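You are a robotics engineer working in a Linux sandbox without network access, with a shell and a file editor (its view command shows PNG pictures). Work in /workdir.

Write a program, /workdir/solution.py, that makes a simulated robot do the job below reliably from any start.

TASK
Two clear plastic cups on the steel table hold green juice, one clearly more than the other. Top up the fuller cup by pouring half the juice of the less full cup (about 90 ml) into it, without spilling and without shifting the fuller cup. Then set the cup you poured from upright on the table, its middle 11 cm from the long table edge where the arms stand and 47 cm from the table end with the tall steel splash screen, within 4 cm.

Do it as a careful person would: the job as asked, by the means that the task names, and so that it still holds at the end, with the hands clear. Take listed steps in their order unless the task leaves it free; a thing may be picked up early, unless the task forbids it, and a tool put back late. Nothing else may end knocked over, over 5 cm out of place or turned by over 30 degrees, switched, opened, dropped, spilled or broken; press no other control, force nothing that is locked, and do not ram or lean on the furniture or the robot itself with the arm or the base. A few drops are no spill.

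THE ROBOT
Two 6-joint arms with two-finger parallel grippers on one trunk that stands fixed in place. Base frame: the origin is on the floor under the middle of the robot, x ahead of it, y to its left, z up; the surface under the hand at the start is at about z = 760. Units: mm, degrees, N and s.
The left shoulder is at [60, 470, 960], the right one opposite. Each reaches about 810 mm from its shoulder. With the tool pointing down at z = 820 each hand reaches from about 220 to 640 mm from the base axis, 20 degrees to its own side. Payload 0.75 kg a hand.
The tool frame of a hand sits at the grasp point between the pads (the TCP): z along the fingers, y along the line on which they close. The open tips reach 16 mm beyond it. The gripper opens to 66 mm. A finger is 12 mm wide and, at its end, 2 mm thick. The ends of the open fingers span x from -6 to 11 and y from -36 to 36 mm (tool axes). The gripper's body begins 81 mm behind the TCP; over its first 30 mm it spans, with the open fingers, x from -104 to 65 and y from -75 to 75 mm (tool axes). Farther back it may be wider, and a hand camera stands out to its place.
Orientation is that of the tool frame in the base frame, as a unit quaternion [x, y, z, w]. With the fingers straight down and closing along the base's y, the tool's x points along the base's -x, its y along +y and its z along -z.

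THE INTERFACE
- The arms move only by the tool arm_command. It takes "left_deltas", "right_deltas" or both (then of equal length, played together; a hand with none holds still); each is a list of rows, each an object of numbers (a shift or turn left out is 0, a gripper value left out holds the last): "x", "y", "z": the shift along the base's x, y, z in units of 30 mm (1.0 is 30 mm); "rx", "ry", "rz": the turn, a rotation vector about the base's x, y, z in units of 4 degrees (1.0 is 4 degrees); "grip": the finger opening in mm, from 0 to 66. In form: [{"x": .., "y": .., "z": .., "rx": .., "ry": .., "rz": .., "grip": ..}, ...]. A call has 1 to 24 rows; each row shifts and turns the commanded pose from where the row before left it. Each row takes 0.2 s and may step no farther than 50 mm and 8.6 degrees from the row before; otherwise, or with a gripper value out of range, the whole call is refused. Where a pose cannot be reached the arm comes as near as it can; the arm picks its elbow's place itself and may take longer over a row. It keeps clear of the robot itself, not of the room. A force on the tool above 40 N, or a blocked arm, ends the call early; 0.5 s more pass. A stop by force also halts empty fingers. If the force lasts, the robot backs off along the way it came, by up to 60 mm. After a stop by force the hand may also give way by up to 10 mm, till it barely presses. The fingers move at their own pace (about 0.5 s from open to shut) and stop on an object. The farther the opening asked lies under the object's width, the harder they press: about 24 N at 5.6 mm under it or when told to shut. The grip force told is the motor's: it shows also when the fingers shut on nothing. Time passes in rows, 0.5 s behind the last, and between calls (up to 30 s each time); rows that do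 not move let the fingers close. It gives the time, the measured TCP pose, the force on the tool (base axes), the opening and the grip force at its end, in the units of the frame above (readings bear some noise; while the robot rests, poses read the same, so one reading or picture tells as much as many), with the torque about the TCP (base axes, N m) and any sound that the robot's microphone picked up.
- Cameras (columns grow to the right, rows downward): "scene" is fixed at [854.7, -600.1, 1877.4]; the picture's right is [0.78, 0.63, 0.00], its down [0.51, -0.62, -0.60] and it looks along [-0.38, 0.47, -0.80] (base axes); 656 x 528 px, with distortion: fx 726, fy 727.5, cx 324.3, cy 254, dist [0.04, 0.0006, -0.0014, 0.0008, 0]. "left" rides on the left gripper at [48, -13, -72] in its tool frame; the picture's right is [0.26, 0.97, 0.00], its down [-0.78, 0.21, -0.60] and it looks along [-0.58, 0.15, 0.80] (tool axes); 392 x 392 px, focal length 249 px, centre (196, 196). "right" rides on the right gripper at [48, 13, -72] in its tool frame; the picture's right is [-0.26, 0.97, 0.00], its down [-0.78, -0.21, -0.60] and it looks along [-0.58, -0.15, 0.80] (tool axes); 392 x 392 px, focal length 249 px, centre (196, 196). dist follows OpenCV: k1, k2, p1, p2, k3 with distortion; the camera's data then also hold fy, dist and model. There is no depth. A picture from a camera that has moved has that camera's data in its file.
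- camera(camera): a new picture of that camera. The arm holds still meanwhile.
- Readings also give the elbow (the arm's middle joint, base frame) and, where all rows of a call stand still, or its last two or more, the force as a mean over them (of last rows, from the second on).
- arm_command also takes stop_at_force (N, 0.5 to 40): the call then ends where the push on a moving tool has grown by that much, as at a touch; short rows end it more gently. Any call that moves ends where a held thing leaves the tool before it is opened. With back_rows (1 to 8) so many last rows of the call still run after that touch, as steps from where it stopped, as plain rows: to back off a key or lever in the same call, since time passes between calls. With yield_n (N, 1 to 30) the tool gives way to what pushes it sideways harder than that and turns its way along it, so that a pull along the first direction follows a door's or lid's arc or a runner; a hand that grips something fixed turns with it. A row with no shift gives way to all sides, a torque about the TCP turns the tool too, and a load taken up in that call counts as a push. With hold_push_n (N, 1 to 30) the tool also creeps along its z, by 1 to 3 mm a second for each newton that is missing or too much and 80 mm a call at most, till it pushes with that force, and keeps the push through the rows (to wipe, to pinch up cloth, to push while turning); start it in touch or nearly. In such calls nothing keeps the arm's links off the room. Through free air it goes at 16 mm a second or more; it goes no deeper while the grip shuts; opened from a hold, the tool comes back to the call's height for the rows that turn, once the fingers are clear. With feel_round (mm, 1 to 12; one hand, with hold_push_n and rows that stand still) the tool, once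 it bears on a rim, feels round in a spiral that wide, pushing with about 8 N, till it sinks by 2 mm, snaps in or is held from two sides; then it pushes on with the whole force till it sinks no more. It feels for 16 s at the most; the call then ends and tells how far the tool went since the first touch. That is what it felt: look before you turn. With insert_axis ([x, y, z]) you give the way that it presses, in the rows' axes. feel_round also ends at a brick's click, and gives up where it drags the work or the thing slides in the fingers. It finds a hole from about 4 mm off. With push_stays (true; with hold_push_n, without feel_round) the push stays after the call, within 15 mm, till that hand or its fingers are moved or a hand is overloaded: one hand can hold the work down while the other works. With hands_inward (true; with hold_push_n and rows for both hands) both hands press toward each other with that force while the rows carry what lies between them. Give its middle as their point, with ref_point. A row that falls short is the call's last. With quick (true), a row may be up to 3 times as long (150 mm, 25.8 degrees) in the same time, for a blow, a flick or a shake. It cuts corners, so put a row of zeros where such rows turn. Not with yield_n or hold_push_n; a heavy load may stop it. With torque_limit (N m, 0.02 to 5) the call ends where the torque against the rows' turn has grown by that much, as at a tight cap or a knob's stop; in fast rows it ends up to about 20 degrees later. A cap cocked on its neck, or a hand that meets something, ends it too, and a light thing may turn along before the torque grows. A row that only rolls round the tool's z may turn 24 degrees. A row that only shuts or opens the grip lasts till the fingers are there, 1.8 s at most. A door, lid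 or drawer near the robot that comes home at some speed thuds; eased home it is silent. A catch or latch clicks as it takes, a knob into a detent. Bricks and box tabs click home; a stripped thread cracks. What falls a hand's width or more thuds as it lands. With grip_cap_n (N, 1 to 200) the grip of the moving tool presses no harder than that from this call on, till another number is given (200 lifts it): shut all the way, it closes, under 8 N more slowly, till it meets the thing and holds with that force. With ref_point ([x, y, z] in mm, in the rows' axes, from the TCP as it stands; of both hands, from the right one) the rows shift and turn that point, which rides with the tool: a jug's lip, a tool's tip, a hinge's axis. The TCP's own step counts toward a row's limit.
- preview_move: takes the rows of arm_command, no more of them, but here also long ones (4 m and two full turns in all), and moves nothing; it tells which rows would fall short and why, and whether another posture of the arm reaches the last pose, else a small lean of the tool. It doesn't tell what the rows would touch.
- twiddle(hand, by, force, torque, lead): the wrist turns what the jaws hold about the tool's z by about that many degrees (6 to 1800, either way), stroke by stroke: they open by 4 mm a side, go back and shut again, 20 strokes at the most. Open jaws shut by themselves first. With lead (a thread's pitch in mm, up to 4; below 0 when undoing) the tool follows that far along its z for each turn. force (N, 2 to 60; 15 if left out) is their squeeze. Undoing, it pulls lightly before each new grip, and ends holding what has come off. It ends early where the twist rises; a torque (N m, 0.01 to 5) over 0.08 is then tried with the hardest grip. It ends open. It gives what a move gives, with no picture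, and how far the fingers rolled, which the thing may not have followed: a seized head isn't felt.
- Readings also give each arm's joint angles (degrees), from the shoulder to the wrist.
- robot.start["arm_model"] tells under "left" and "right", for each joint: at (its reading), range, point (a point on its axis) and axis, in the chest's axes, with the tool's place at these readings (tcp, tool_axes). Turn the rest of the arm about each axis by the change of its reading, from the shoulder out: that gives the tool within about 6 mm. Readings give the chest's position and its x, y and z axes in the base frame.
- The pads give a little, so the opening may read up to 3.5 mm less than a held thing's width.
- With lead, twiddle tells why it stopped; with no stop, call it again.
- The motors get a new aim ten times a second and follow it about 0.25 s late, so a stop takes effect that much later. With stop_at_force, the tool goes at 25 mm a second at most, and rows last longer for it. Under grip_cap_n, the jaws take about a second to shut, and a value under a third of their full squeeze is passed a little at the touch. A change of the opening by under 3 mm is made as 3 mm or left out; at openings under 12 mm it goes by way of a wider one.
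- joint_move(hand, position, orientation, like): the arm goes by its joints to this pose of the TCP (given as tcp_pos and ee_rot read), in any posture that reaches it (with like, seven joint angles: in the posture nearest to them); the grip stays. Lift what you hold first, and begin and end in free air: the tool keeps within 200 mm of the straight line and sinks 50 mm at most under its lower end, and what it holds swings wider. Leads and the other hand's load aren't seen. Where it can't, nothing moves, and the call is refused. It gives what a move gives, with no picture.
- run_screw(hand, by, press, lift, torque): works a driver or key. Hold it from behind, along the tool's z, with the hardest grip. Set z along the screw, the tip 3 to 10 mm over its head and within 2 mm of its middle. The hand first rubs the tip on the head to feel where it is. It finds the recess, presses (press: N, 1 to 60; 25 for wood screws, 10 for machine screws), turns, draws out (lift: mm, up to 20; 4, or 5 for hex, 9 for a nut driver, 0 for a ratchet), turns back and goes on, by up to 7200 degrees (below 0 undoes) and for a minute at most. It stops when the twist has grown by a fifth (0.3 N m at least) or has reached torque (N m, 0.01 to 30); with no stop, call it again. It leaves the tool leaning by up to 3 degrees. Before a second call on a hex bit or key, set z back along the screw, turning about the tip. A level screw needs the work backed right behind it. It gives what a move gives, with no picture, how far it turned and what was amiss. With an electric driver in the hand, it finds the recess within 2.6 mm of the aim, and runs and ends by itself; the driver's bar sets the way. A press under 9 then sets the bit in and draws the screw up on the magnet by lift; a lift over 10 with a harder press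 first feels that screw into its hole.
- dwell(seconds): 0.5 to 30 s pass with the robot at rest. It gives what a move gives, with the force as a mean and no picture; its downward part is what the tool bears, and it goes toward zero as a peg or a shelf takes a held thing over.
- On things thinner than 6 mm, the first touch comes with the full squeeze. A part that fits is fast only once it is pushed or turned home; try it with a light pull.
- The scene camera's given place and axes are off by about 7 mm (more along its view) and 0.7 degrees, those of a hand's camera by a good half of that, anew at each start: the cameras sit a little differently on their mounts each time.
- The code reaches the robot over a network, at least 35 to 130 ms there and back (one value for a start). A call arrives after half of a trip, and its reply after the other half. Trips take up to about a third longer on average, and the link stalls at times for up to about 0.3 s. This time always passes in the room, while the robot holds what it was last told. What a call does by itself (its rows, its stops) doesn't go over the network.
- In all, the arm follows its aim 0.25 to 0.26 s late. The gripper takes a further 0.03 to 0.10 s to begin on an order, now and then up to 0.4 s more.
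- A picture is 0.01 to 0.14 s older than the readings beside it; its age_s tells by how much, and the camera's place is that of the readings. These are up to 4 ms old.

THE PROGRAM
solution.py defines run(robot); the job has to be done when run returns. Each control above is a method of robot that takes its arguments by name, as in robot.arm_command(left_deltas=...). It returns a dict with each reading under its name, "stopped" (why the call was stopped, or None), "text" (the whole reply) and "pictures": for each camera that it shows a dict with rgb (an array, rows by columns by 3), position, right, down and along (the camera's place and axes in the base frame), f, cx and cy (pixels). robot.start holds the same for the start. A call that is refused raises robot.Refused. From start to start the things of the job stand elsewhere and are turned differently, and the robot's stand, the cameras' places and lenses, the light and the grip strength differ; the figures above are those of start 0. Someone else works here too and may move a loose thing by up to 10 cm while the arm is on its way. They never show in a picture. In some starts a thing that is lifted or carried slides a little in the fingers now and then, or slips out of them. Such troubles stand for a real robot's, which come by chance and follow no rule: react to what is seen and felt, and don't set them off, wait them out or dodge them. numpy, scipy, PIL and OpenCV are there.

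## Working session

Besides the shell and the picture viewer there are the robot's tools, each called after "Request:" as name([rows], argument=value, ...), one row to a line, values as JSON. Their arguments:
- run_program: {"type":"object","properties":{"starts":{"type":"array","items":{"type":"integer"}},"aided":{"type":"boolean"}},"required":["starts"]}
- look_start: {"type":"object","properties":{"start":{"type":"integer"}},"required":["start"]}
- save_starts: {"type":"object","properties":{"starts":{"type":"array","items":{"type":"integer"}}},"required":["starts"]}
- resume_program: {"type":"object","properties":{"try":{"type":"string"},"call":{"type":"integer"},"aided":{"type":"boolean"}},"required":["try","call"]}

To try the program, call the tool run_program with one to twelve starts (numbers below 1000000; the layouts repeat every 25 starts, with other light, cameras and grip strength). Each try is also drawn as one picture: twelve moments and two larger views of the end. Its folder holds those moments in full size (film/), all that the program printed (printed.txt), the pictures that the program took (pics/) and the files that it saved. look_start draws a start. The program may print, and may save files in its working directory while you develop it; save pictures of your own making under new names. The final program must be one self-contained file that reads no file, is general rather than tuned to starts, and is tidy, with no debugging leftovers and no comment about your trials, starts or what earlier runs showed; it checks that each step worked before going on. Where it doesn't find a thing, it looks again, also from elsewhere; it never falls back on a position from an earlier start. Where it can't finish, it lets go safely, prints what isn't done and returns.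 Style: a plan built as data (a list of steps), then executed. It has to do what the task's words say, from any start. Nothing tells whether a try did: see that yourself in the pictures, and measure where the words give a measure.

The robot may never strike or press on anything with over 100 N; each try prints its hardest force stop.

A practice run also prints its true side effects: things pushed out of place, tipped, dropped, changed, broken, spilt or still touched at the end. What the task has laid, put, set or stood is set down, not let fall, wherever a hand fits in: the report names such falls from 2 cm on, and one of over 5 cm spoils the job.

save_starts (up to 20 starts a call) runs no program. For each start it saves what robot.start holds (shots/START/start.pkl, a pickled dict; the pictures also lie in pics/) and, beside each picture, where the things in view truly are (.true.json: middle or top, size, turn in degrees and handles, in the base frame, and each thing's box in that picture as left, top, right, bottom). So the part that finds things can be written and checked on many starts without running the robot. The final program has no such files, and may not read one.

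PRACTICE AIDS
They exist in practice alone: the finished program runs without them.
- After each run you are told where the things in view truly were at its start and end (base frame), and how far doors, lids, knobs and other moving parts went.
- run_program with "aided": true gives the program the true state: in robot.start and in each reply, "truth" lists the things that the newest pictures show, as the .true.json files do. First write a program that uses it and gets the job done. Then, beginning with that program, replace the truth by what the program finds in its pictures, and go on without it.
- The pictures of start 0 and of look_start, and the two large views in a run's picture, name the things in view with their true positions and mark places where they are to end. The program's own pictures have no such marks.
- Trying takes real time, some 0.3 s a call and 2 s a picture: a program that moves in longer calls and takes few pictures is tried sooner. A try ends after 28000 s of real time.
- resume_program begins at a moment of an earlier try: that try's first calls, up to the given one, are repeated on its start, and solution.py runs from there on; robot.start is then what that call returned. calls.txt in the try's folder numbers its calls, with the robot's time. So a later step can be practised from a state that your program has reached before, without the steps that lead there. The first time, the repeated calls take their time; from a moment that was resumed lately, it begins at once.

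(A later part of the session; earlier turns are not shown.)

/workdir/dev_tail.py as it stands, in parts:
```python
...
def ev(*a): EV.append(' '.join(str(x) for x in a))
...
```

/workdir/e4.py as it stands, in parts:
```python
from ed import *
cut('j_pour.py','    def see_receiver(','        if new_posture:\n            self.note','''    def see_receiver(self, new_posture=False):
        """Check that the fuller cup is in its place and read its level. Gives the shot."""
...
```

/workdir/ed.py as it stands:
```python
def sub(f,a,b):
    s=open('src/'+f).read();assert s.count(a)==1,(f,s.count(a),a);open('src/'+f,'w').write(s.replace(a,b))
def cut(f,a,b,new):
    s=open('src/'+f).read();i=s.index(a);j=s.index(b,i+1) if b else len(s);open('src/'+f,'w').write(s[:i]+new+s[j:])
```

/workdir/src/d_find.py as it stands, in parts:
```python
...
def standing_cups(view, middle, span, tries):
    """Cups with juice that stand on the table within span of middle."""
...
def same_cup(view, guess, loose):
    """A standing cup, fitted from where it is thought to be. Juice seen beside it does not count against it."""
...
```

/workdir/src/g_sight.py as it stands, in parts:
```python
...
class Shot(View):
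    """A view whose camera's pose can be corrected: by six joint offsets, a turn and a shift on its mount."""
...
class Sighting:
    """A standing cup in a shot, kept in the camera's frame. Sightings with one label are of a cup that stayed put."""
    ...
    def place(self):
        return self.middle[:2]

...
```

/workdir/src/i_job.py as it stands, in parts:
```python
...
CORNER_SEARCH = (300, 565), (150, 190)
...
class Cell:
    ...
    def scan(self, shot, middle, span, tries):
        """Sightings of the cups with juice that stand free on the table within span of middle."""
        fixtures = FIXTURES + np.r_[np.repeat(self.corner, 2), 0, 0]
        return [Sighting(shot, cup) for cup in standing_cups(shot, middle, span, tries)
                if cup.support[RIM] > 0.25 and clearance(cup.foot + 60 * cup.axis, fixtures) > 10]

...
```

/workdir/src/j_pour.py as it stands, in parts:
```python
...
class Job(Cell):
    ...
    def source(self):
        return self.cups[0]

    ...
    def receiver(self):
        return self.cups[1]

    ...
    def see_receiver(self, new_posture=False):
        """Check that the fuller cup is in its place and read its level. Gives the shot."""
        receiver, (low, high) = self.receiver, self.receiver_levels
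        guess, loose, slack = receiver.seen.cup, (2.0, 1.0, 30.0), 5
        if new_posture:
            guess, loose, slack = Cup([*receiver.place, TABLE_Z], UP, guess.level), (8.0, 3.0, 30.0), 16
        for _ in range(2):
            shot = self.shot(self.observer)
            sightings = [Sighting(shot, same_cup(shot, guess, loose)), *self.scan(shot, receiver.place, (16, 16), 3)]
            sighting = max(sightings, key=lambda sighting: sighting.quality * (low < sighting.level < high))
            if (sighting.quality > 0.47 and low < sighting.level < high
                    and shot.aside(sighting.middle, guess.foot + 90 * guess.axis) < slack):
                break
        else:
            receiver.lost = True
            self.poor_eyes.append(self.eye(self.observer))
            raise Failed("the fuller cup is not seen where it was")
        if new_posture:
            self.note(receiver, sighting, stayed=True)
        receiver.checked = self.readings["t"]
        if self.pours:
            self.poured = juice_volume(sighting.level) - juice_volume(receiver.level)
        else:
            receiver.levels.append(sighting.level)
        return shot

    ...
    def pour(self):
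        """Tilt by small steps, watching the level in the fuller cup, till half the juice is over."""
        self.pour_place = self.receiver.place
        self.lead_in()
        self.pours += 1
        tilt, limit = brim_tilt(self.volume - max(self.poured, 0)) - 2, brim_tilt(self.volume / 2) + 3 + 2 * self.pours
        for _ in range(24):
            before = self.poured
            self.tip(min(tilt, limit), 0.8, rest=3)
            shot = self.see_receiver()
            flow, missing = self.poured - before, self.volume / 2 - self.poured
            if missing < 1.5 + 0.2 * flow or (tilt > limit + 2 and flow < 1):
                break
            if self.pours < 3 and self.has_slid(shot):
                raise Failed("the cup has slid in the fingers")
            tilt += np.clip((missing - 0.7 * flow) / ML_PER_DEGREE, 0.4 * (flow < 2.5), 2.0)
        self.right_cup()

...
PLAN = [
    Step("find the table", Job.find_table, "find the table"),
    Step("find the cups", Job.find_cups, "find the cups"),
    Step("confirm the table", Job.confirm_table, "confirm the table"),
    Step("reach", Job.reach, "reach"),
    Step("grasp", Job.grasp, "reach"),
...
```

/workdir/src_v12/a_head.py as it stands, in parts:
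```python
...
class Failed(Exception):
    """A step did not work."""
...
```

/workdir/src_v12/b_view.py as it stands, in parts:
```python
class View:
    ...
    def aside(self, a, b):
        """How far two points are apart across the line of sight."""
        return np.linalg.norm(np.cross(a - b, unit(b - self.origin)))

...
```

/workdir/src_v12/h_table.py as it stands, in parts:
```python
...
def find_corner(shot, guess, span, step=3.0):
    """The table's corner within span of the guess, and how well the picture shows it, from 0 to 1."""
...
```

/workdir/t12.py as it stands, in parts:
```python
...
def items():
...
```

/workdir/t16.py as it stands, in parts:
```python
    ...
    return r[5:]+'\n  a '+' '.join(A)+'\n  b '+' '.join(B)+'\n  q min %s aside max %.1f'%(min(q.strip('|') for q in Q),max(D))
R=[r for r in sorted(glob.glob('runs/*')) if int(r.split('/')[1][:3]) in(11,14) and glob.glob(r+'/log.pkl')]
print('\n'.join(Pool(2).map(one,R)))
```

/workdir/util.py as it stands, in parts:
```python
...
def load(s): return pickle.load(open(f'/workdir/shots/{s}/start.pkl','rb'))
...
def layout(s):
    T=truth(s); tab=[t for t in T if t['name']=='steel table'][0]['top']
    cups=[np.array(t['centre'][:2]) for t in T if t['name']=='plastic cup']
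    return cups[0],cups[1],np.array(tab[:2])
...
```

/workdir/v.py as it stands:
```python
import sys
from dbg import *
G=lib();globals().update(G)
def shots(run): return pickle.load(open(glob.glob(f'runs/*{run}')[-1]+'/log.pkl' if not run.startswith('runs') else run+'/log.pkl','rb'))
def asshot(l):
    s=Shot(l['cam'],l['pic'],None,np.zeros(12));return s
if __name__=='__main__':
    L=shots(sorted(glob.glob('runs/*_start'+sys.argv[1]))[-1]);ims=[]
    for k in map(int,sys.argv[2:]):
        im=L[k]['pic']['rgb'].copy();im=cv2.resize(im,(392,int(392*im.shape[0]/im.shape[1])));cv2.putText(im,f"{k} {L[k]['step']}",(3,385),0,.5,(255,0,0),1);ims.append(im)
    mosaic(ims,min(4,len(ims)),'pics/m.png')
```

```bash
cd /workdir; sed -i 's/in(11,14)/in(15,)/' t16.py; python3 t16.py; python3 v.py 619 12 13 14 15 18 19 20 21
```

```text
015_start606
  a |73.9 74.1 73.8 73.9 |74.1 73.9 74.1 74.2 74.3 74.2 74.7 75.7 79.7 84.4 88.2 90.8 91.5 91.4
  b |73.9 74.1 89.0 79.9 |74.1 73.9 74.1 74.3 74.3 74.2 74.6 75.9 79.5 84.4 88.2 90.7 91.4 91.3
  q min 0.13 aside max 3.9
015_start607
  a |73.9 73.8 ---- ---- |73.8 73.8 73.8 73.9 73.8 73.9 73.8 77.2 80.6 85.3 89.1 91.1 91.2 91.9 91.9
  b |73.9 73.8 106.8 100.2 |73.9 73.8 73.8 73.9 73.9 73.9 73.7 77.1 80.5 85.2 89.2 91.1 91.1 92.1 91.8
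  q min 0.17 aside max 6.3
015_start609
  a |74.2 74.2 74.2 74.4 74.5 74.5 75.1 77.7 81.1 85.3 89.3 90.5 91.3 91.6 91.7 92.7 93.3
  b |74.2 74.2 74.3 74.4 74.3 74.5 75.1 77.7 81.1 85.3 89.2 90.7 91.3 91.6 91.7 92.7 93.2
  q min 0.85 aside max 4.6
015_start611
  a |73.8 73.9 73.6 73.7 73.5 73.8 76.1 79.5 83.2 87.5 90.4 91.8 91.9
  b |73.7 73.8 73.7 73.7 73.5 73.9 76.1 79.5 83.2 87.4 90.4 91.8 91.7
  q min 0.74 aside max 6.9
015_start614
  a |72.3 73.2 73.8 73.6 73.6 74.9 77.8 81.5 86.4 88.1 89.8 92.4 92.5
  b |72.4 73.2 73.6 73.7 73.6 74.9 77.8 81.6 86.6 88.1 89.8 92.5 92.5
  q min 0.68 aside max 6.0
015_start617
  a |73.9 73.4 73.5 73.3 73.5 73.8 74.2 75.6 78.6 83.4 87.8 89.9 89.6 91.0 92.0
  b |73.9 73.4 73.6 73.3 73.5 73.8 74.3 75.7 78.5 83.5 87.9 89.9 89.6 91.2 92.0
  q min 0.65 aside max 6.0
015_start619
  a |74.0 73.5 73.5 73.7 73.6 73.5 75.7 78.1 82.7 87.0 89.5 91.6 90.3
  b |74.0 73.5 73.7 73.6 73.6 73.4 74.7 76.9 82.0 86.3 88.6 90.8 90.4
  q min 0.51 aside max 5.3
015_start620
  a |73.8 73.9 74.0 73.8 73.8 74.0 74.0 77.3 81.1 85.5 89.1 90.3 91.1 91.9 92.0
  b |73.8 73.8 74.0 73.7 73.9 74.0 74.0 77.3 81.1 85.4 89.2 90.3 91.1 91.9 92.0
  q min 0.89 aside max 6.3
015_start621
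  a |74.1 74.2 73.9 74.6 ---- ---- |74.0 |73.9 73.9 73.9 73.8 73.9 73.9 74.1 75.3 79.1 83.3 87.2 90.4 91.3 92.6 93.0
  b |74.2 74.2 74.0 74.6 91.4 74.5 |73.9 |74.0 73.8 74.0 73.7 73.9 73.9 74.1 75.3 79.1 83.4 87.0 90.4 91.3 92.6 93.0
  q min 0.40 aside max 6.8
015_start622
  a |73.8 73.4 73.6 73.8 73.6 73.9 74.0 74.7 78.5 82.6 86.5 89.2 90.4 91.3 91.3
  b |73.8 73.4 73.7 73.8 73.7 73.8 74.1 74.8 78.5 82.6 86.6 89.3 90.4 91.3 91.3
  q min 0.75 aside max 3.2
015_start623
  a |74.3 74.2 74.3 74.2 74.3 74.4 74.3 76.8 80.7 84.5 88.3 91.2 91.6 92.5 93.1
  b |74.3 74.2 74.3 74.2 74.3 74.4 74.3 76.7 80.6 84.5 88.3 91.2 91.6 92.4 93.1
  q min 0.87 aside max 3.4
015_start624
  a |74.3 74.3 74.3 74.1 73.9 73.9 75.3 79.4 83.2 87.7 90.4 91.2 91.1 91.3 92.8 93.8
  b |74.3 74.3 74.4 74.2 73.9 73.9 75.3 79.4 83.2 87.7 90.4 91.2 91.2 91.4 92.8 93.7
  q min 0.72 aside max 1.7
```

View /workdir/pics/m.png

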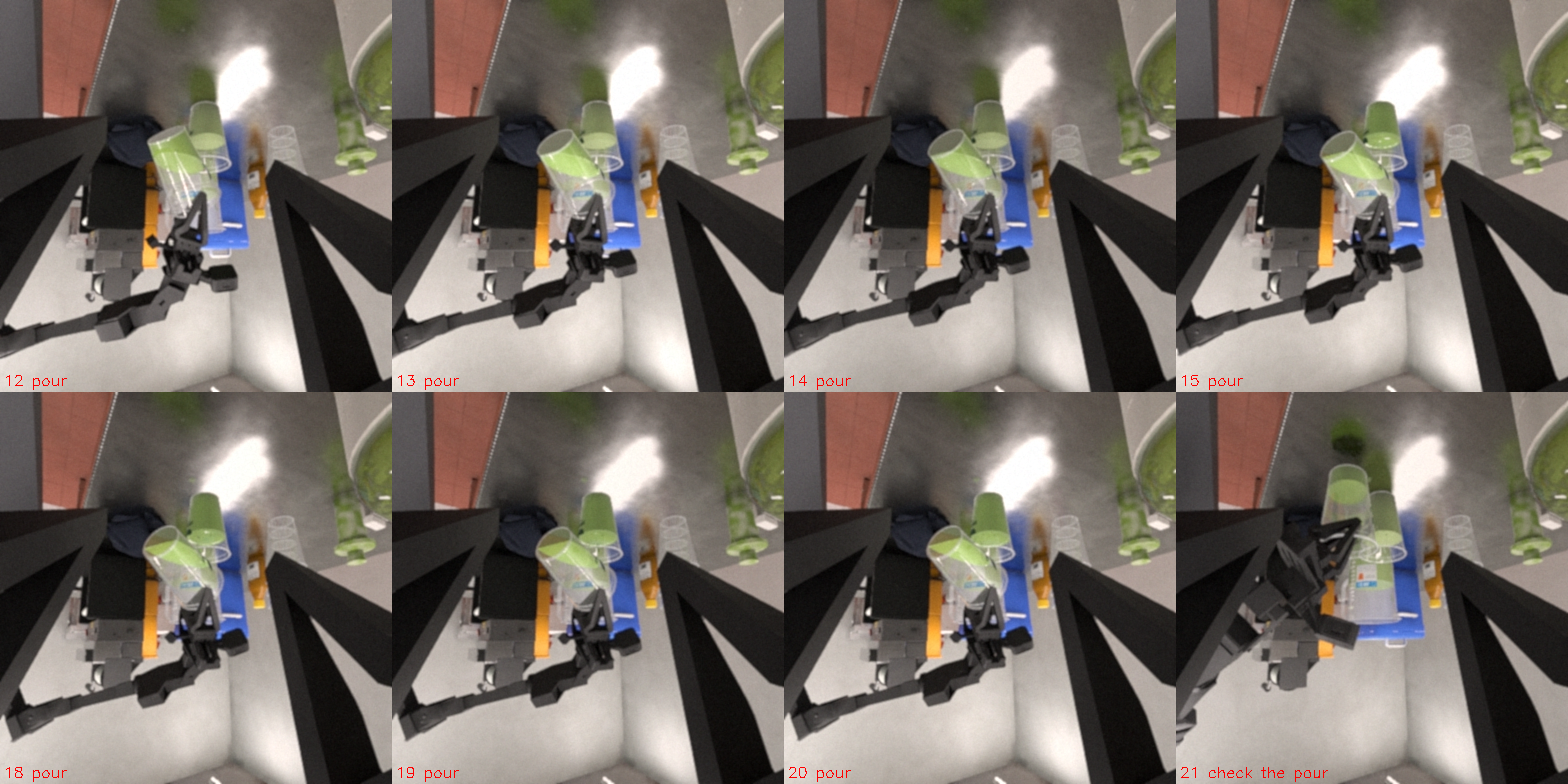

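```bash
cd /workdir; cat > e5.py <<'E'
from ed import *
cut('j_pour.py','''        for _ in range(2):
            shot = self.shot(self.observer)
            sightings = [Sighting(shot, same_cup''','''        else:
            receiver.lost = True''','''        for _ in range(2):
            shot = self.shot(self.observer)
            sighting = Sighting(shot, same_cup(shot, guess, loose))
            if new_posture or sighting.quality < 0.5:
                sighting = max([sighting, *self.scan(shot, receiver.place, (16, 16), 3)], key=lambda s: s.quality)
            if (sighting.quality > 0.45 and low < sighting.level < high
                    and shot.aside(sighting.middle, guess.foot + 90 * guess.axis) < slack):
                break
''')
sub('j_pour.py','if missing < 1.5 + 0.2 * flow or','if missing < 3.5 + 0.12 * flow or')
E
python3 e5.py; cat > fault_tail.py <<'E'

# ---- fault injection, chosen by the source cup's true x (practice only)
_FAULT={}
def _once(name):
    if _FAULT.get('kind')==name and not _FAULT.get('done'):
        _FAULT['done']=True;ev('INJECT',name);return True
def _pre(cls,name,before):
    f=getattr(cls,name)
    def g(self,*a,**k):
        before(self,*a,**k);return f(self,*a,**k)
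    setattr(cls,name,g)
def _shift(known,d):
    d=np.array(d,float);known.place=known.place+d;s=known.seen;old=s
    import copy
    s=copy.copy(s);s.offset=s.offset+np.r_[d,0]@s.shot.axes;s.label=next(Sighting.labels);known.seen=s
def _a(j,*a,**k):
    if j.poured>30 and j.tilt>50 and _once('midpour'):
        j.receiver.lost=True;raise Failed('injected: not seen')
_pre(Job,'see_receiver',_a)
_reach=PLAN[3].action
def _b(j):
    if _once('source'): _shift(j.source,(60,-50) if j.source.place[0]<400 else (-70,45))
    if _once('receiver'): _shift(j.receiver,(-45,-70))
    _reach(j)
PLAN[3]=PLAN[3]._replace(action=_b)
_grasp=PLAN[4].action
def _c(j):
    if _once('late source'): _shift(j.source,(-25,25))
    _grasp(j)
PLAN[4]=PLAN[4]._replace(action=_c)
def _d(j,*a,**k):
    if _once('giveup'):
        _FAULT['done']=False;raise Failed('injected: give up')
_pre(Job,'lead_in',_d)
def _e(j,*a,**k):
    if _once('misplace'): j.rest_place=j.rest_place+[25,-30]
_pre(Job,'set_down',_e)
_run2=run
def run(robot):
    x=int(round(min((t for t in robot.start['truth'] if t['name']=='plastic cup' and t['centre'][2]<830 and t['centre'][1]<330),key=lambda t:-t['centre'][1])['centre'][0]))
    _FAULT['kind']=min(KINDS.items(),key=lambda kv:abs(kv[0]-x))[1];print('fault',_FAULT['kind'])
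    _run2(robot)
E
python3 - <<'E'
from util import *
for s in range(25): print(s,layout(s)[0],layout(s)[1],end=' | ')
E
```

```text
0 [399.  13.] [ 522. -172.] | 1 [512. -10.] [ 493. -169.] | 2 [363.  90.] [ 402. -130.] | 3 [405. -38.] [ 503. -187.] | 4 [301.  83.] [ 465. -100.] | 5 [300.  32.] [ 416. -127.] | 6 [391. 170.] [440. -40.] | 7 [508.  54.] [ 440. -129.] | 8 [348.  38.] [ 514. -117.] | 9 [328.  99.] [404. -51.] | 10 [408.  51.] [ 477. -117.] | 11 [465.  32.] [ 501. -115.] | 12 [310.  79.] [ 467. -124.] | 13 [310.  74.] [393. -92.] | 14 [382. 136.] [448. -22.] | 15 [407. 100.] [ 471. -108.] | 16 [354.  42.] [ 494. -130.] | 17 [555. 205.] [439.  -7.] | 18 [353.  48.] [ 493. -133.] | 19 [480. 100.] [469. -99.] | 20 [316. 108.] [403. -52.] | 21 [410. -46.] [ 597. -156.] | 22 [449.  79.] [465. -61.] | 23 [388.  43.] [456. -92.] | 24 [507. 127.] [417. -93.] | 
```

```bash
cd /workdir; (cat src/*.py dev_tail.py; echo "KINDS={399:'midpour',512:'source',363:'receiver',301:'late source',348:'giveup',465:'misplace',449:'midpour',328:'source'}"; cat fault_tail.py) > solution.py; python3 -c "import solution"
```

```text
(no output)
```

Request:
run_program(starts=[700,701,702,704,708,711,722,709], aided=true)

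```text
start 700: the program ran to its end; ended at 211 s after 99 calls; force stops 0; side effects: none; picture: runs/016_start700/film.png
truly, at the start (base frame, mm): plastic cup middle [399.0, 13.0, 823.0], turned 128.0 degrees; plastic cup middle [522.0, -172.0, 823.0], turned -53.0 degrees; steel table top [610.0, -50.0, 760.0], turned -90.0 degrees; right juicer latch middle [539.0, 133.0, 890.0], turned to 0.0 degrees (shut 0.0, open 28.0); juicer lid middle [562.0, 217.0, 947.0], turned -90.0 degrees; pulp lump middle [458.0, 200.0, 795.0], turned 160.0 degrees; pulp lump middle [455.0, 221.0, 792.0], turned 99.0 degrees; pulp box middle [457.0, 217.0, 805.0], turned -90.0 degrees; pulp lump middle [458.0, 229.0, 780.0], turned -89.0 degrees; left juicer latch middle [539.0, 301.0, 890.0], turned to 0.0 degrees (shut 0.0, open 28.0); juicer strainer middle [590.0, 211.0, 889.0], turned -90.0 degrees; juicer middle [584.0, 217.0, 835.0], turned -90.0 degrees; wiping cloth middle [432.0, -348.0, 777.0], its own corners [[451.0, -413.0, 761.0], [510.0, -340.0, 763.0], [424.0, -252.0, 761.0], [384.0, -370.0, 761.0]], 23% lying open; yellow power lead middle [495.0, 480.0, 1003.0]
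truly, at the end (base frame, mm): plastic cup middle [417.0, 13.0, 823.0], turned 167.0 degrees; plastic cup middle [522.0, -172.0, 823.0], turned -53.0 degrees; steel table top [610.0, -50.0, 760.0], turned -90.0 degrees; juicer lid middle [562.0, 217.0, 947.0], turned -90.0 degrees; yellow power lead middle [495.0, 480.0, 1003.0]; left juicer latch middle [539.0, 301.0, 890.0], turned to 0.0 degrees (shut 0.0, open 28.0); pulp lump middle [455.0, 221.0, 792.0], turned 99.0 degrees; pulp lump middle [458.0, 200.0, 795.0], turned 160.0 degrees; pulp box middle [457.0, 217.0, 805.0], turned -90.0 degrees; right juicer latch middle [539.0, 133.0, 890.0], turned to 0.0 degrees (shut 0.0, open 28.0); pulp lump middle [458.0, 229.0, 780.0], turned -89.0 degrees; pulp lump middle [459.0, 200.0, 779.0], turned -39.0 degrees; pulp lump middle [487.0, 229.0, 797.0], turned -149.0 degrees; wiping cloth middle [432.0, -348.0, 777.0], its own corners [[451.0, -413.0, 761.0], [510.0, -340.0, 763.0], [424.0, -252.0, 761.0], [384.0, -370.0, 761.0]], 23% lying open; pulp lump middle [488.0, 199.0, 789.0], turned -108.0 degrees; pulp lump middle [487.0, 232.0, 782.0], turned 10.0 degrees
truly, parts that move: right juicer latch turns from 0 (shut) to 28 (open) degrees: 0 at the start, 0 to 0 on the way, 0 at the end; left juicer latch turns from 0 (shut) to 28 (open) degrees: 0 at the start, 0 to 0 on the way, 0 at the end; tool drawer slides from 0 (shut) to 340 (open) mm: 0 at the start, 0 to 0 on the way, 0 at the end
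fault midpour
pour: injected: not seen
poured 88 ml of 171 ml
the cup stands 6 mm from its place

start 701: the program ran to its end; ended at 157 s after 76 calls; force stops 0; side effects: none; picture: runs/016_start701/film.png
truly, at the start (base frame, mm): plastic cup middle [512.0, -10.0, 823.0], turned 12.0 degrees; plastic cup middle [493.0, -169.0, 823.0], turned -174.0 degrees; steel table top [610.0, -50.0, 760.0], turned -90.0 degrees; right juicer latch middle [539.0, 133.0, 890.0], turned to 0.0 degrees (shut 0.0, open 28.0); juicer lid middle [562.0, 217.0, 947.0], turned -90.0 degrees; pulp lump middle [458.0, 201.0, 795.0], turned 160.0 degrees; pulp lump middle [455.0, 221.0, 792.0], turned 99.0 degrees; pulp box middle [456.0, 217.0, 805.0], turned -90.0 degrees; pulp lump middle [459.0, 200.0, 779.0], turned -39.0 degrees; juicer strainer middle [590.0, 211.0, 889.0], turned -90.0 degrees; left juicer latch middle [539.0, 301.0, 890.0], turned to 0.0 degrees (shut 0.0, open 28.0); wiping cloth middle [432.0, -348.0, 777.0], its own corners [[451.0, -413.0, 761.0], [510.0, -340.0, 763.0], [424.0, -252.0, 761.0], [384.0, -370.0, 761.0]], 23% lying open; juicer middle [584.0, 217.0, 835.0], turned -90.0 degrees
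truly, at the end (base frame, mm): plastic cup middle [409.0, 25.0, 823.0], turned 18.0 degrees; plastic cup middle [493.0, -169.0, 823.0], turned -174.0 degrees; steel table top [610.0, -50.0, 760.0], turned -90.0 degrees; juicer lid middle [562.0, 217.0, 947.0], turned -90.0 degrees; yellow power lead middle [495.0, 480.0, 1003.0]; pulp lump middle [455.0, 221.0, 792.0], turned 99.0 degrees; pulp lump middle [458.0, 201.0, 795.0], turned 160.0 degrees; left juicer latch middle [539.0, 301.0, 890.0], turned to 0.0 degrees (shut 0.0, open 28.0); pulp box middle [456.0, 217.0, 805.0], turned -90.0 degrees; wiping cloth middle [432.0, -348.0, 777.0], its own corners [[451.0, -413.0, 761.0], [510.0, -340.0, 763.0], [424.0, -252.0, 761.0], [384.0, -370.0, 761.0]], 23% lying open; right juicer latch middle [539.0, 133.0, 890.0], turned to 0.0 degrees (shut 0.0, open 28.0); pulp lump middle [458.0, 229.0, 780.0], turned -89.0 degrees; pulp lump middle [459.0, 200.0, 779.0], turned -39.0 degrees; pulp lump middle [487.0, 229.0, 797.0], turned -149.0 degrees; pulp lump middle [488.0, 199.0, 789.0], turned -108.0 degrees; pulp lump middle [487.0, 233.0, 782.0], turned 10.0 degrees
truly, parts that move: right juicer latch turns from 0 (shut) to 28 (open) degrees: 0 at the start, 0 to 0 on the way, 0 at the end; left juicer latch turns from 0 (shut) to 28 (open) degrees: 0 at the start, 0 to 0 on the way, 0 at the end; juicer speed dial turns from 0 (shut) to 90 (open) degrees: 0 at the start, 0 to 0 on the way, 0 at the end; tool drawer slides from 0 (shut) to 340 (open) mm: 0 at the start, 0 to 0 on the way, 0 at the end
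fault source
reach: the less full cup stands elsewhere than thought
poured 82 ml of 170 ml
the cup stands 5 mm from its place

start 702: the program ran to its end; ended at 171 s after 79 calls; force stops 0; side effects: none; picture: runs/016_start702/film.png
truly, at the start (base frame, mm): plastic cup middle [363.0, 90.0, 823.0], turned 82.0 degrees; plastic cup middle [402.0, -130.0, 823.0], turned 0.0 degrees; steel table top [560.0, 0.0, 760.0], turned -90.0 degrees; right juicer latch middle [489.0, 183.0, 890.0], turned to 0.0 degrees (shut 0.0, open 28.0); juicer lid middle [512.0, 267.0, 947.0], turned -90.0 degrees; pulp lump middle [408.0, 250.0, 795.0], turned 160.0 degrees; pulp box middle [407.0, 267.0, 805.0], turned -90.0 degrees; pulp lump middle [405.0, 271.0, 792.0], turned 99.0 degrees; juicer strainer middle [540.0, 261.0, 889.0], turned -90.0 degrees; left juicer latch middle [489.0, 351.0, 890.0], turned to 0.0 degrees (shut 0.0, open 28.0); wiping cloth middle [382.0, -298.0, 777.0], its own corners [[401.0, -363.0, 761.0], [460.0, -290.0, 763.0], [374.0, -202.0, 761.0], [334.0, -320.0, 761.0]], 23% lying open; juicer middle [534.0, 267.0, 835.0], turned -90.0 degrees
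truly, at the end (base frame, mm): plastic cup middle [369.0, 70.0, 823.0], turned 95.0 degrees; plastic cup middle [402.0, -130.0, 823.0], turned 0.0 degrees; steel table top [560.0, 0.0, 760.0], turned -90.0 degrees; juicer lid middle [512.0, 267.0, 947.0], turned -90.0 degrees; right juicer latch middle [489.0, 183.0, 890.0], turned to 0.0 degrees (shut 0.0, open 28.0); pulp lump middle [408.0, 250.0, 795.0], turned 160.0 degrees; left juicer latch middle [489.0, 351.0, 890.0], turned to 0.0 degrees (shut 0.0, open 28.0); pulp lump middle [405.0, 271.0, 792.0], turned 99.0 degrees; pulp box middle [407.0, 267.0, 805.0], turned -90.0 degrees; wiping cloth middle [382.0, -298.0, 777.0], its own corners [[401.0, -363.0, 761.0], [460.0, -290.0, 763.0], [374.0, -202.0, 761.0], [334.0, -320.0, 761.0]], 23% lying open; pulp lump middle [409.0, 250.0, 779.0], turned -39.0 degrees; pulp lump middle [437.0, 279.0, 797.0], turned -149.0 degrees; pulp lump middle [438.0, 249.0, 789.0], turned -108.0 degrees; juicer strainer middle [540.0, 261.0, 889.0], turned -90.0 degrees; yellow power lead middle [445.0, 530.0, 1003.0]; juicer middle [534.0, 267.0, 835.0], turned -90.0 degrees
truly, parts that move: right juicer latch turns from 0 (shut) to 28 (open) degrees: 0 at the start, 0 to 0 on the way, 0 at the end; left juicer latch turns from 0 (shut) to 28 (open) degrees: 0 at the start, 0 to 0 on the way, 0 at the end; juicer speed dial turns from 0 (shut) to 90 (open) degrees: 0 at the start, 0 to 0 on the way, 0 at the end; film roll turns from 0 (shut) to 360 (open) degrees: -0 at the start, -0 to -0 on the way, -0 at the end; sealer drawer slides from 0 (shut) to 125 (open) mm: 0 at the start, 0 to 0 on the way, 0 at the end; tool drawer slides from 0 (shut) to 340 (open) mm: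 0 at the start, 0 to 0 on the way, 0 at the end
fault receiver
carry: the fuller cup is not seen where it was
poured 82 ml of 171 ml
the cup stands 2 mm from its place

start 704: the program ran to its end; ended at 182 s after 88 calls; force stops 0; side effects: none; picture: runs/016_start704/film.png
truly, at the start (base frame, mm): plastic cup middle [301.0, 83.0, 823.0], turned -8.0 degrees; plastic cup middle [465.0, -100.0, 823.0], turned 40.0 degrees; steel table top [560.0, 0.0, 760.0], turned -90.0 degrees; juicer lid middle [512.0, 267.0, 947.0], turned -90.0 degrees; right juicer latch middle [489.0, 183.0, 890.0], turned to 0.0 degrees (shut 0.0, open 28.0); juicer strainer middle [540.0, 261.0, 889.0], turned -90.0 degrees; left juicer latch middle [489.0, 351.0, 890.0], turned to 0.0 degrees (shut 0.0, open 28.0); pulp box middle [407.0, 267.0, 805.0], turned -90.0 degrees; juicer middle [534.0, 267.0, 835.0], turned -90.0 degrees; yellow power lead middle [445.0, 530.0, 1003.0]; wiping cloth middle [382.0, -298.0, 777.0], its own corners [[401.0, -363.0, 761.0], [460.0, -290.0, 763.0], [374.0, -202.0, 761.0], [334.0, -320.0, 761.0]], 23% lying open; plastic cup middle [541.0, 404.0, 823.0], turned 110.0 degrees; juicer speed dial middle [633.0, 323.0, 830.0], turned to 0.0 degrees (shut 0.0, open 90.0); plastic cup middle [685.0, -86.0, 914.0], turned 75.0 degrees
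truly, at the end (base frame, mm): plastic cup middle [362.0, 75.0, 823.0], turned -22.0 degrees; plastic cup middle [465.0, -100.0, 823.0], turned 40.0 degrees; steel table top [560.0, 0.0, 760.0], turned -90.0 degrees; juicer lid middle [512.0, 267.0, 947.0], turned -90.0 degrees; right juicer latch middle [489.0, 183.0, 890.0], turned to 0.0 degrees (shut 0.0, open 28.0); left juicer latch middle [489.0, 351.0, 890.0], turned to 0.0 degrees (shut 0.0, open 28.0); pulp lump middle [408.0, 250.0, 795.0], turned 160.0 degrees; pulp lump middle [405.0, 271.0, 792.0], turned 99.0 degrees; pulp box middle [407.0, 267.0, 805.0], turned -90.0 degrees; wiping cloth middle [382.0, -298.0, 777.0], its own corners [[401.0, -363.0, 761.0], [460.0, -290.0, 763.0], [374.0, -202.0, 761.0], [334.0, -320.0, 761.0]], 23% lying open; pulp lump middle [409.0, 250.0, 779.0], turned -39.0 degrees; pulp lump middle [408.0, 279.0, 780.0], turned -89.0 degrees; pulp lump middle [437.0, 279.0, 797.0], turned -149.0 degrees; yellow power lead middle [445.0, 530.0, 1003.0]; pulp lump middle [438.0, 249.0, 789.0], turned -108.0 degrees; juicer strainer middle [540.0, 261.0, 889.0], turned -90.0 degrees
truly, parts that move: right juicer latch turns from 0 (shut) to 28 (open) degrees: 0 at the start, 0 to 0 on the way, 0 at the end; left juicer latch turns from 0 (shut) to 28 (open) degrees: 0 at the start, 0 to 0 on the way, 0 at the end; juicer speed dial turns from 0 (shut) to 90 (open) degrees: 0 at the start, 0 to 0 on the way, 0 at the end; film roll turns from 0 (shut) to 360 (open) degrees: -0 at the start, -0 to -0 on the way, -0 at the end; tool drawer slides from 0 (shut) to 340 (open) mm: 0 at the start, 0 to 0 on the way, 0 at the end
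fault late source
grasp: the cup's rim is not under the fingers
poured 83 ml of 170 ml
the cup stands 11 mm from its place

start 708: the program ran to its end; ended at 131 s after 56 calls; force stops 0; side effects: none; picture: runs/016_start708/film.png
truly, at the start (base frame, mm): plastic cup middle [348.0, 38.0, 823.0], turned -173.0 degrees; plastic cup middle [514.0, -117.0, 823.0], turned -27.0 degrees; steel table top [610.0, 0.0, 760.0], turned -90.0 degrees; right juicer latch middle [539.0, 183.0, 890.0], turned to 0.0 degrees (shut 0.0, open 28.0); juicer lid middle [562.0, 267.0, 947.0], turned -90.0 degrees; pulp lump middle [458.0, 250.0, 795.0], turned 160.0 degrees; pulp lump middle [455.0, 271.0, 792.0], turned 99.0 degrees; pulp box middle [457.0, 267.0, 805.0], turned -90.0 degrees; wiping cloth middle [432.0, -298.0, 777.0], its own corners [[451.0, -363.0, 761.0], [510.0, -290.0, 763.0], [424.0, -202.0, 761.0], [384.0, -320.0, 761.0]], 23% lying open; juicer strainer middle [590.0, 261.0, 889.0], turned -90.0 degrees; left juicer latch middle [539.0, 351.0, 890.0], turned to 0.0 degrees (shut 0.0, open 28.0); juicer middle [584.0, 267.0, 835.0], turned -90.0 degrees
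truly, at the end (base frame, mm): plastic cup middle [384.0, 18.0, 823.0], turned 177.0 degrees; plastic cup middle [514.0, -117.0, 823.0], turned -27.0 degrees; steel table top [610.0, 0.0, 760.0], turned -90.0 degrees; juicer lid middle [562.0, 267.0, 947.0], turned -90.0 degrees; right juicer latch middle [539.0, 183.0, 890.0], turned to 0.0 degrees (shut 0.0, open 28.0); pulp box middle [457.0, 267.0, 805.0], turned -90.0 degrees; wiping cloth middle [432.0, -298.0, 777.0], its own corners [[451.0, -363.0, 761.0], [510.0, -290.0, 763.0], [424.0, -202.0, 761.0], [384.0, -320.0, 761.0]], 23% lying open; juicer strainer middle [590.0, 261.0, 889.0], turned -90.0 degrees; film roll middle [456.0, -612.0, 1152.0], turned to -0.0 degrees (shut 0.0, open 360.0); juicer middle [584.0, 267.0, 835.0], turned -90.0 degrees
truly, parts that move: right juicer latch turns from 0 (shut) to 28 (open) degrees: 0 at the start, 0 to 0 on the way, 0 at the end; left juicer latch turns from 0 (shut) to 28 (open) degrees: 0 at the start, 0 to 0 on the way, 0 at the end; film roll turns from 0 (shut) to 360 (open) degrees: -0 at the start, -0 to -0 on the way, -0 at the end; tool drawer slides from 0 (shut) to 340 (open) mm: 0 at the start, 0 to 0 on the way, 0 at the end; sealer plate slides from 0 (shut) to 26 (open) mm: -0 at the start, -0 to -0 on the way, -0 at the end; sealer drawer slides from 0 (shut) to 125 (open) mm: 0 at the start, 0 to 0 on the way, 0 at the end
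fault giveup
pour: injected: give up
pour: injected: give up
pour: injected: give up
pour: injected: give up
pour: injected: give up
not done: pour, check the pour, bring, set down, check the place, clear the hands

start 711: the program ran to its end; ended at 165 s after 83 calls; force stops 0; side effects: none; picture: runs/016_start711/film.png
truly, at the start (base frame, mm): plastic cup middle [465.0, 32.0, 823.0], turned 56.0 degrees; plastic cup middle [501.0, -115.0, 823.0], turned 42.0 degrees; steel table top [660.0, 0.0, 760.0], turned -90.0 degrees; right juicer latch middle [589.0, 183.0, 890.0], turned to 0.0 degrees (shut 0.0, open 28.0); juicer lid middle [612.0, 267.0, 947.0], turned -90.0 degrees; pulp lump middle [508.0, 250.0, 795.0], turned 160.0 degrees; wiping cloth middle [482.0, -298.0, 777.0], its own corners [[501.0, -363.0, 761.0], [560.0, -290.0, 763.0], [474.0, -202.0, 761.0], [434.0, -320.0, 761.0]], 23% lying open; pulp lump middle [505.0, 271.0, 792.0], turned 99.0 degrees; pulp box middle [507.0, 267.0, 805.0], turned -90.0 degrees; pulp lump middle [509.0, 250.0, 779.0], turned -39.0 degrees; pulp lump middle [508.0, 279.0, 780.0], turned -89.0 degrees; pulp lump middle [537.0, 282.0, 782.0], turned 10.0 degrees; left juicer latch middle [589.0, 351.0, 890.0], turned to 0.0 degrees (shut 0.0, open 28.0); juicer strainer middle [640.0, 261.0, 889.0], turned -90.0 degrees
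truly, at the end (base frame, mm): plastic cup middle [460.0, 65.0, 823.0], turned 97.0 degrees; plastic cup middle [501.0, -115.0, 823.0], turned 42.0 degrees; steel table top [660.0, 0.0, 760.0], turned -90.0 degrees; pulp lump middle [508.0, 250.0, 795.0], turned 160.0 degrees; wiping cloth middle [482.0, -298.0, 777.0], its own corners [[501.0, -363.0, 761.0], [560.0, -290.0, 763.0], [474.0, -202.0, 761.0], [434.0, -320.0, 761.0]], 23% lying open; pulp lump middle [505.0, 271.0, 792.0], turned 99.0 degrees; juicer lid middle [612.0, 267.0, 947.0], turned -90.0 degrees; pulp box middle [507.0, 267.0, 805.0], turned -90.0 degrees; right juicer latch middle [589.0, 183.0, 890.0], turned to 0.0 degrees (shut 0.0, open 28.0); pulp lump middle [509.0, 250.0, 779.0], turned -39.0 degrees; left juicer latch middle [589.0, 351.0, 890.0], turned to 0.0 degrees (shut 0.0, open 28.0); pulp lump middle [538.0, 249.0, 789.0], turned -108.0 degrees; pulp lump middle [536.0, 251.0, 778.0], turned 62.0 degrees
truly, parts that move: right juicer latch turns from 0 (shut) to 28 (open) degrees: 0 at the start, 0 to 0 on the way, 0 at the end; left juicer latch turns from 0 (shut) to 28 (open) degrees: 0 at the start, 0 to 0 on the way, 0 at the end; tool drawer slides from 0 (shut) to 340 (open) mm: 0 at the start, 0 to 0 on the way, 0 at the end
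fault misplace
poured 83 ml of 173 ml
the cup stands 3 mm from its place

start 722: the program ran to its end; ended at 199 s after 94 calls; force stops 0; side effects: none; picture: runs/016_start722/film.png
truly, at the start (base frame, mm): plastic cup middle [449.0, 79.0, 823.0], turned -9.0 degrees; plastic cup middle [465.0, -61.0, 823.0], turned -17.0 degrees; steel table top [560.0, 50.0, 760.0], turned -90.0 degrees; right juicer latch middle [489.0, 233.0, 890.0], turned to 0.0 degrees (shut 0.0, open 28.0); juicer lid middle [512.0, 317.0, 947.0], turned -90.0 degrees; pulp lump middle [408.0, 300.0, 795.0], turned 160.0 degrees; juicer strainer middle [540.0, 311.0, 889.0], turned -90.0 degrees; pulp box middle [407.0, 317.0, 805.0], turned -90.0 degrees; pulp lump middle [405.0, 321.0, 792.0], turned 99.0 degrees; left juicer latch middle [489.0, 401.0, 890.0], turned to 0.0 degrees (shut 0.0, open 28.0); juicer middle [534.0, 317.0, 835.0], turned -90.0 degrees; wiping cloth middle [382.0, -248.0, 777.0], its own corners [[401.0, -313.0, 761.0], [460.0, -240.0, 763.0], [374.0, -152.0, 761.0], [334.0, -270.0, 761.0]], 23% lying open; yellow power lead middle [445.0, 580.0, 1003.0]; plastic cup middle [541.0, 454.0, 823.0], turned 110.0 degrees
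truly, at the end (base frame, mm): plastic cup middle [375.0, 100.0, 823.0], turned 4.0 degrees; plastic cup middle [465.0, -61.0, 823.0], turned -17.0 degrees; steel table top [560.0, 50.0, 760.0], turned -90.0 degrees; juicer lid middle [512.0, 317.0, 947.0], turned -90.0 degrees; right juicer latch middle [489.0, 233.0, 890.0], turned to 0.0 degrees (shut 0.0, open 28.0); wiping cloth middle [382.0, -248.0, 777.0], its own corners [[401.0, -313.0, 761.0], [460.0, -240.0, 763.0], [374.0, -152.0, 761.0], [334.0, -270.0, 761.0]], 23% lying open; pulp lump middle [408.0, 300.0, 795.0], turned 160.0 degrees; pulp lump middle [405.0, 321.0, 792.0], turned 99.0 degrees; pulp box middle [407.0, 317.0, 805.0], turned -90.0 degrees; film roll middle [406.0, -562.0, 1152.0], turned to -0.0 degrees (shut 0.0, open 360.0); pulp lump middle [409.0, 300.0, 779.0], turned -39.0 degrees; left juicer latch middle [489.0, 401.0, 890.0], turned to 0.0 degrees (shut 0.0, open 28.0); pulp lump middle [437.0, 329.0, 797.0], turned -149.0 degrees; pulp lump middle [438.0, 299.0, 789.0], turned -108.0 degrees; juicer strainer middle [540.0, 311.0, 889.0], turned -90.0 degrees; cup sealer middle [402.0, -558.0, 970.0], turned -90.0 degrees
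truly, parts that move: right juicer latch turns from 0 (shut) to 28 (open) degrees: 0 at the start, 0 to 0 on the way, 0 at the end; left juicer latch turns from 0 (shut) to 28 (open) degrees: 0 at the start, 0 to 0 on the way, 0 at the end; juicer speed dial turns from 0 (shut) to 90 (open) degrees: 0 at the start, 0 to 0 on the way, 0 at the end; film roll turns from 0 (shut) to 360 (open) degrees: -0 at the start, -0 to -0 on the way, -0 at the end; sealer drawer slides from 0 (shut) to 125 (open) mm: 0 at the start, 0 to 0 on the way, 0 at the end
fault midpour
pour: injected: not seen
poured 83 ml of 171 ml
the cup stands 4 mm from its place

start 709: the program ran to its end; ended at 192 s after 83 calls; force stops 0; side effects: none; picture: runs/016_start709/film.png
truly, at the start (base frame, mm): plastic cup middle [328.0, 99.0, 823.0], turned -1.0 degrees; plastic cup middle [404.0, -51.0, 823.0], turned -178.0 degrees; steel table top [560.0, 50.0, 760.0], turned -90.0 degrees; right juicer latch middle [489.0, 233.0, 890.0], turned to 0.0 degrees (shut 0.0, open 28.0); juicer lid middle [512.0, 317.0, 947.0], turned -90.0 degrees; pulp lump middle [408.0, 300.0, 795.0], turned 160.0 degrees; juicer strainer middle [540.0, 311.0, 889.0], turned -90.0 degrees; pulp box middle [407.0, 317.0, 805.0], turned -90.0 degrees; pulp lump middle [405.0, 321.0, 792.0], turned 99.0 degrees; left juicer latch middle [489.0, 401.0, 890.0], turned to 0.0 degrees (shut 0.0, open 28.0); wiping cloth middle [382.0, -248.0, 777.0], its own corners [[401.0, -313.0, 761.0], [460.0, -240.0, 763.0], [374.0, -152.0, 761.0], [334.0, -270.0, 761.0]], 23% lying open; juicer middle [534.0, 317.0, 835.0], turned -90.0 degrees; yellow power lead middle [445.0, 580.0, 1003.0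]; measuring jug middle [585.0, -313.0, 875.0], turned 69.0 degrees; plastic cup middle [685.0, -36.0, 914.0], turned 75.0 degrees
truly, at the end (base frame, mm): plastic cup middle [365.0, 119.0, 823.0], turned -15.0 degrees; plastic cup middle [404.0, -51.0, 823.0], turned -178.0 degrees; steel table top [560.0, 50.0, 760.0], turned -90.0 degrees; juicer lid middle [512.0, 317.0, 947.0], turned -90.0 degrees; right juicer latch middle [489.0, 233.0, 890.0], turned to 0.0 degrees (shut 0.0, open 28.0); wiping cloth middle [382.0, -248.0, 777.0], its own corners [[401.0, -313.0, 761.0], [460.0, -240.0, 763.0], [374.0, -152.0, 761.0], [334.0, -270.0, 761.0]], 23% lying open; pulp lump middle [408.0, 300.0, 795.0], turned 160.0 degrees; pulp lump middle [405.0, 321.0, 792.0], turned 99.0 degrees; pulp box middle [407.0, 317.0, 805.0], turned -90.0 degrees; pulp lump middle [409.0, 300.0, 779.0], turned -39.0 degrees; left juicer latch middle [489.0, 401.0, 890.0], turned to 0.0 degrees (shut 0.0, open 28.0); film roll middle [406.0, -562.0, 1152.0], turned to -0.0 degrees (shut 0.0, open 360.0); pulp lump middle [408.0, 329.0, 780.0], turned -89.0 degrees; pulp lump middle [437.0, 329.0, 797.0], turned -149.0 degrees; pulp lump middle [438.0, 299.0, 789.0], turned -108.0 degrees; juicer strainer middle [540.0, 311.0, 889.0], turned -90.0 degrees
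truly, parts that move: right juicer latch turns from 0 (shut) to 28 (open) degrees: 0 at the start, 0 to 0 on the way, 0 at the end; left juicer latch turns from 0 (shut) to 28 (open) degrees: 0 at the start, 0 to 0 on the way, 0 at the end; juicer speed dial turns from 0 (shut) to 90 (open) degrees: 0 at the start, 0 to 0 on the way, 0 at the end; film roll turns from 0 (shut) to 360 (open) degrees: -0 at the start, -0 to -0 on the way, -0 at the end; tool drawer slides from 0 (shut) to 340 (open) mm: 0 at the start, 0 to 0 on the way, 0 at the end
fault source
reach: the less full cup is not where it was
poured 81 ml of 169 ml
the cup stands 3 mm from its place
```

```bash
cd /workdir; grep -c INJECT runs/016_*/ev.txt; cat src/h_table.py; cat > t17.py <<'E'
from dbg import *
import re
E=[]
for r in sorted(glob.glob('runs/*')):
    if int(r.split('/')[1][:3])<9 or not glob.glob(r+'/ev.txt'): continue
    ev=open(r+'/ev.txt').read();s=int(r.split('start')[1]);C=layout(s%25)[2]+[-310,540]
    m=re.search(r'STEP confirm the table.*?\n(?: shot.*\n)* ok cpu\S+ (.*)',ev);m0=re.search(r'STEP find the table.*?\n(?: shot.*\n)* ok cpu\S+ (.*)',ev)
    if not m: continue
    v=np.array(re.findall(r'-?\d+\.?\d*',m.group(1)),float).reshape(-1,2)-C;v0=np.array(re.findall(r'-?\d+\.?\d*',m0.group(1)),float).reshape(-1,2)-C
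    E.append(v[-1])
    if np.linalg.norm(v[-1])>10: print(r[5:],'raw',v0.round().tolist(),'cal',v.round().tolist())
E=np.array(E);print(len(E),E.mean(0),E.std(0))
E
python3 t17.py
```

```text
runs/016_start700/ev.txt:1
runs/016_start701/ev.txt:1
runs/016_start702/ev.txt:1
runs/016_start704/ev.txt:1
runs/016_start708/ev.txt:5
runs/016_start709/ev.txt:1
runs/016_start711/ev.txt:0
runs/016_start722/ev.txt:1


# The three lines that meet at the table's corner by the screen: near edge, foot of the screen, its upright edge.
CORNER_LINES = np.array([(0, -240, 0), (170, 0, 0), (0, 0, 300)], float)


def grain(shot):
    """For each pixel, the way that edges run there, as a doubled angle, and how clear they are, up to 1."""
    image = cv2.GaussianBlur(np.sqrt(shot.rgb + 10), (0, 0), 0.7)
    dx, dy = cv2.Sobel(image, -1, 1, 0) / 8, cv2.Sobel(image, -1, 0, 1) / 8
    xx, yy, xy = (cv2.GaussianBlur(term.sum(2), (0, 0), 1.3) for term in (dx * dx, dy * dy, dx * dy))
    field = np.dstack([yy - xx, -2 * xy]) / (xx + yy + 0.06)[..., None]
    if shot.camera in SIDES:
        v, u = np.indices(xx.shape)
        field[behind_fingers(shot.camera, u, v)] = 0
    field[[0, -1]] = field[:, [0, -1]] = 0
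    return field.astype(np.float32)


def find_corner(shot, guess, span, step=3.0):
    """The table's corner within span of the guess, and how well the picture shows it, from 0 to 1."""
    field = grain(shot)
    corners = grid(np.arange(-span[0], span[0], step), np.arange(-span[1], span[1], step), [TABLE_Z]) + [*guess, 0]
    start = shot.project(corners)
    shares = np.linspace(0.08, 1, 20)[:, None]
    scores = np.ones(len(corners))
    for line in CORNER_LINES:
        reach = shot.project(corners + line) - start
        best = np.zeros(len(corners))
        for turn in np.arange(-5.0, 5.1, 1.0):
            arm = reach @ rot("z", turn)[:2, :2]
            pixels = start[:, None] + shares * arm[:, None]
            doubled = 2 * np.arctan2(arm[:, 1:], arm[:, :1])
            a, b = (shot.sample(field[..., k], pixels) for k in (0, 1))
            along, across = a * np.cos(doubled) + b * np.sin(doubled), b * np.cos(doubled) - a * np.sin(doubled)
            best = np.maximum(best, np.maximum(along - 1.5 * np.abs(across), 0).mean(1) * (1 - 0.004 * turn ** 2))
        scores *= best
    k = np.argmax(scores)
    return corners[k], scores[k] ** (1 / 3)
010_start310 raw [[26.0, -15.0], [38.0, -21.0]] cal [[10.0, 12.0], [31.0, 11.0], [20.0, 12.0]]
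010_start316 raw [[11.0, -9.0], [8.0, 0.0]] cal [[9.0, -15.0], [8.0, 3.0], [9.0, -6.0]]
014_start524 raw [[17.0, -26.0], [5.0, -8.0]] cal [[9.0, -16.0], [-2.0, -4.0], [3.0, -10.0]]
015_start609 raw [[8.0, 10.0], [8.0, 25.0]] cal [[18.0, -20.0], [8.0, -1.0], [13.0, -10.0]]
015_start614 raw [[6.0, 20.0], [12.0, 65.0]] cal [[12.0, -18.0], [8.0, 26.0], [9.0, 5.0], [8.0, 16.0]]
015_start617 raw [[15.0, 80.0], [60.0, 89.0]] cal [[3.0, -20.0], [16.0, 10.0], [-3.0, -28.0], [0.0, -24.0]]
016_start722 raw [[5.0, -29.0], [-13.0, -5.0]] cal [[16.0, -26.0], [-3.0, -9.0], [6.0, -17.0]]
60 [ 3.13 -0.65] [4.1  6.28]
```

```bash
cd /workdir; cat > t18.py <<'E'
from v import *
from multiprocessing import Pool
def one(r):
    L=pickle.load(open(r+'/log.pkl','rb'));st=int(r.split('start')[1]);A,B,T=layout(st%25);C=T+[-310,540];rays=[];S=[]
    for k,l in enumerate(L):
        if l['step']=='pour': break
        p=dict(l['pic']);p['position']=l['told'][0];p['right'],p['down'],p['along']=l['told'][1].T
        s=Shot(l['cam'],p,l['joints'],np.zeros(12));meta=(l['cam'],l['joints'],s.told,l['step'])
        if l['step'] in('find the table','confirm the table'):
            c,q=find_corner(s,*CORNER_SEARCH)
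            if q>.42: rays.append((meta,(c-s.origin)@s.axes))
        elif l['step'] in('','find the cups','reach','carry'):
            sc=asshot(l) if l['step'] else s
            for i,(P,lv) in enumerate(((A,52.4),(B,74.2))):
                if i==0 and l['step']=='carry' or i==1 and l['step']=='reach': continue
                if not any(np.linalg.norm(np.array(t[0])-[*P,823])<4 for t in l['truth']): continue
                for c in standing_cups(sc,P,(55,55),5):
                    if abs(c.level-lv)<4:
                        g=Sighting(sc,c);S.append((meta,i,g.offset,g.axis,g.doubt,g.quality));break
    return r[5:],(A,B,C),rays,S
R=[r for r in sorted(glob.glob('runs/*')) if int(r.split('/')[1][:3])>=9 and glob.glob(r+'/log.pkl')]
pickle.dump(Pool(2).map(one,R,1),open('calib.pkl','wb'))
E
time python3 t18.py
```

```text
real	5m53.046s
user	11m22.705s
sys	0m10.164s
```

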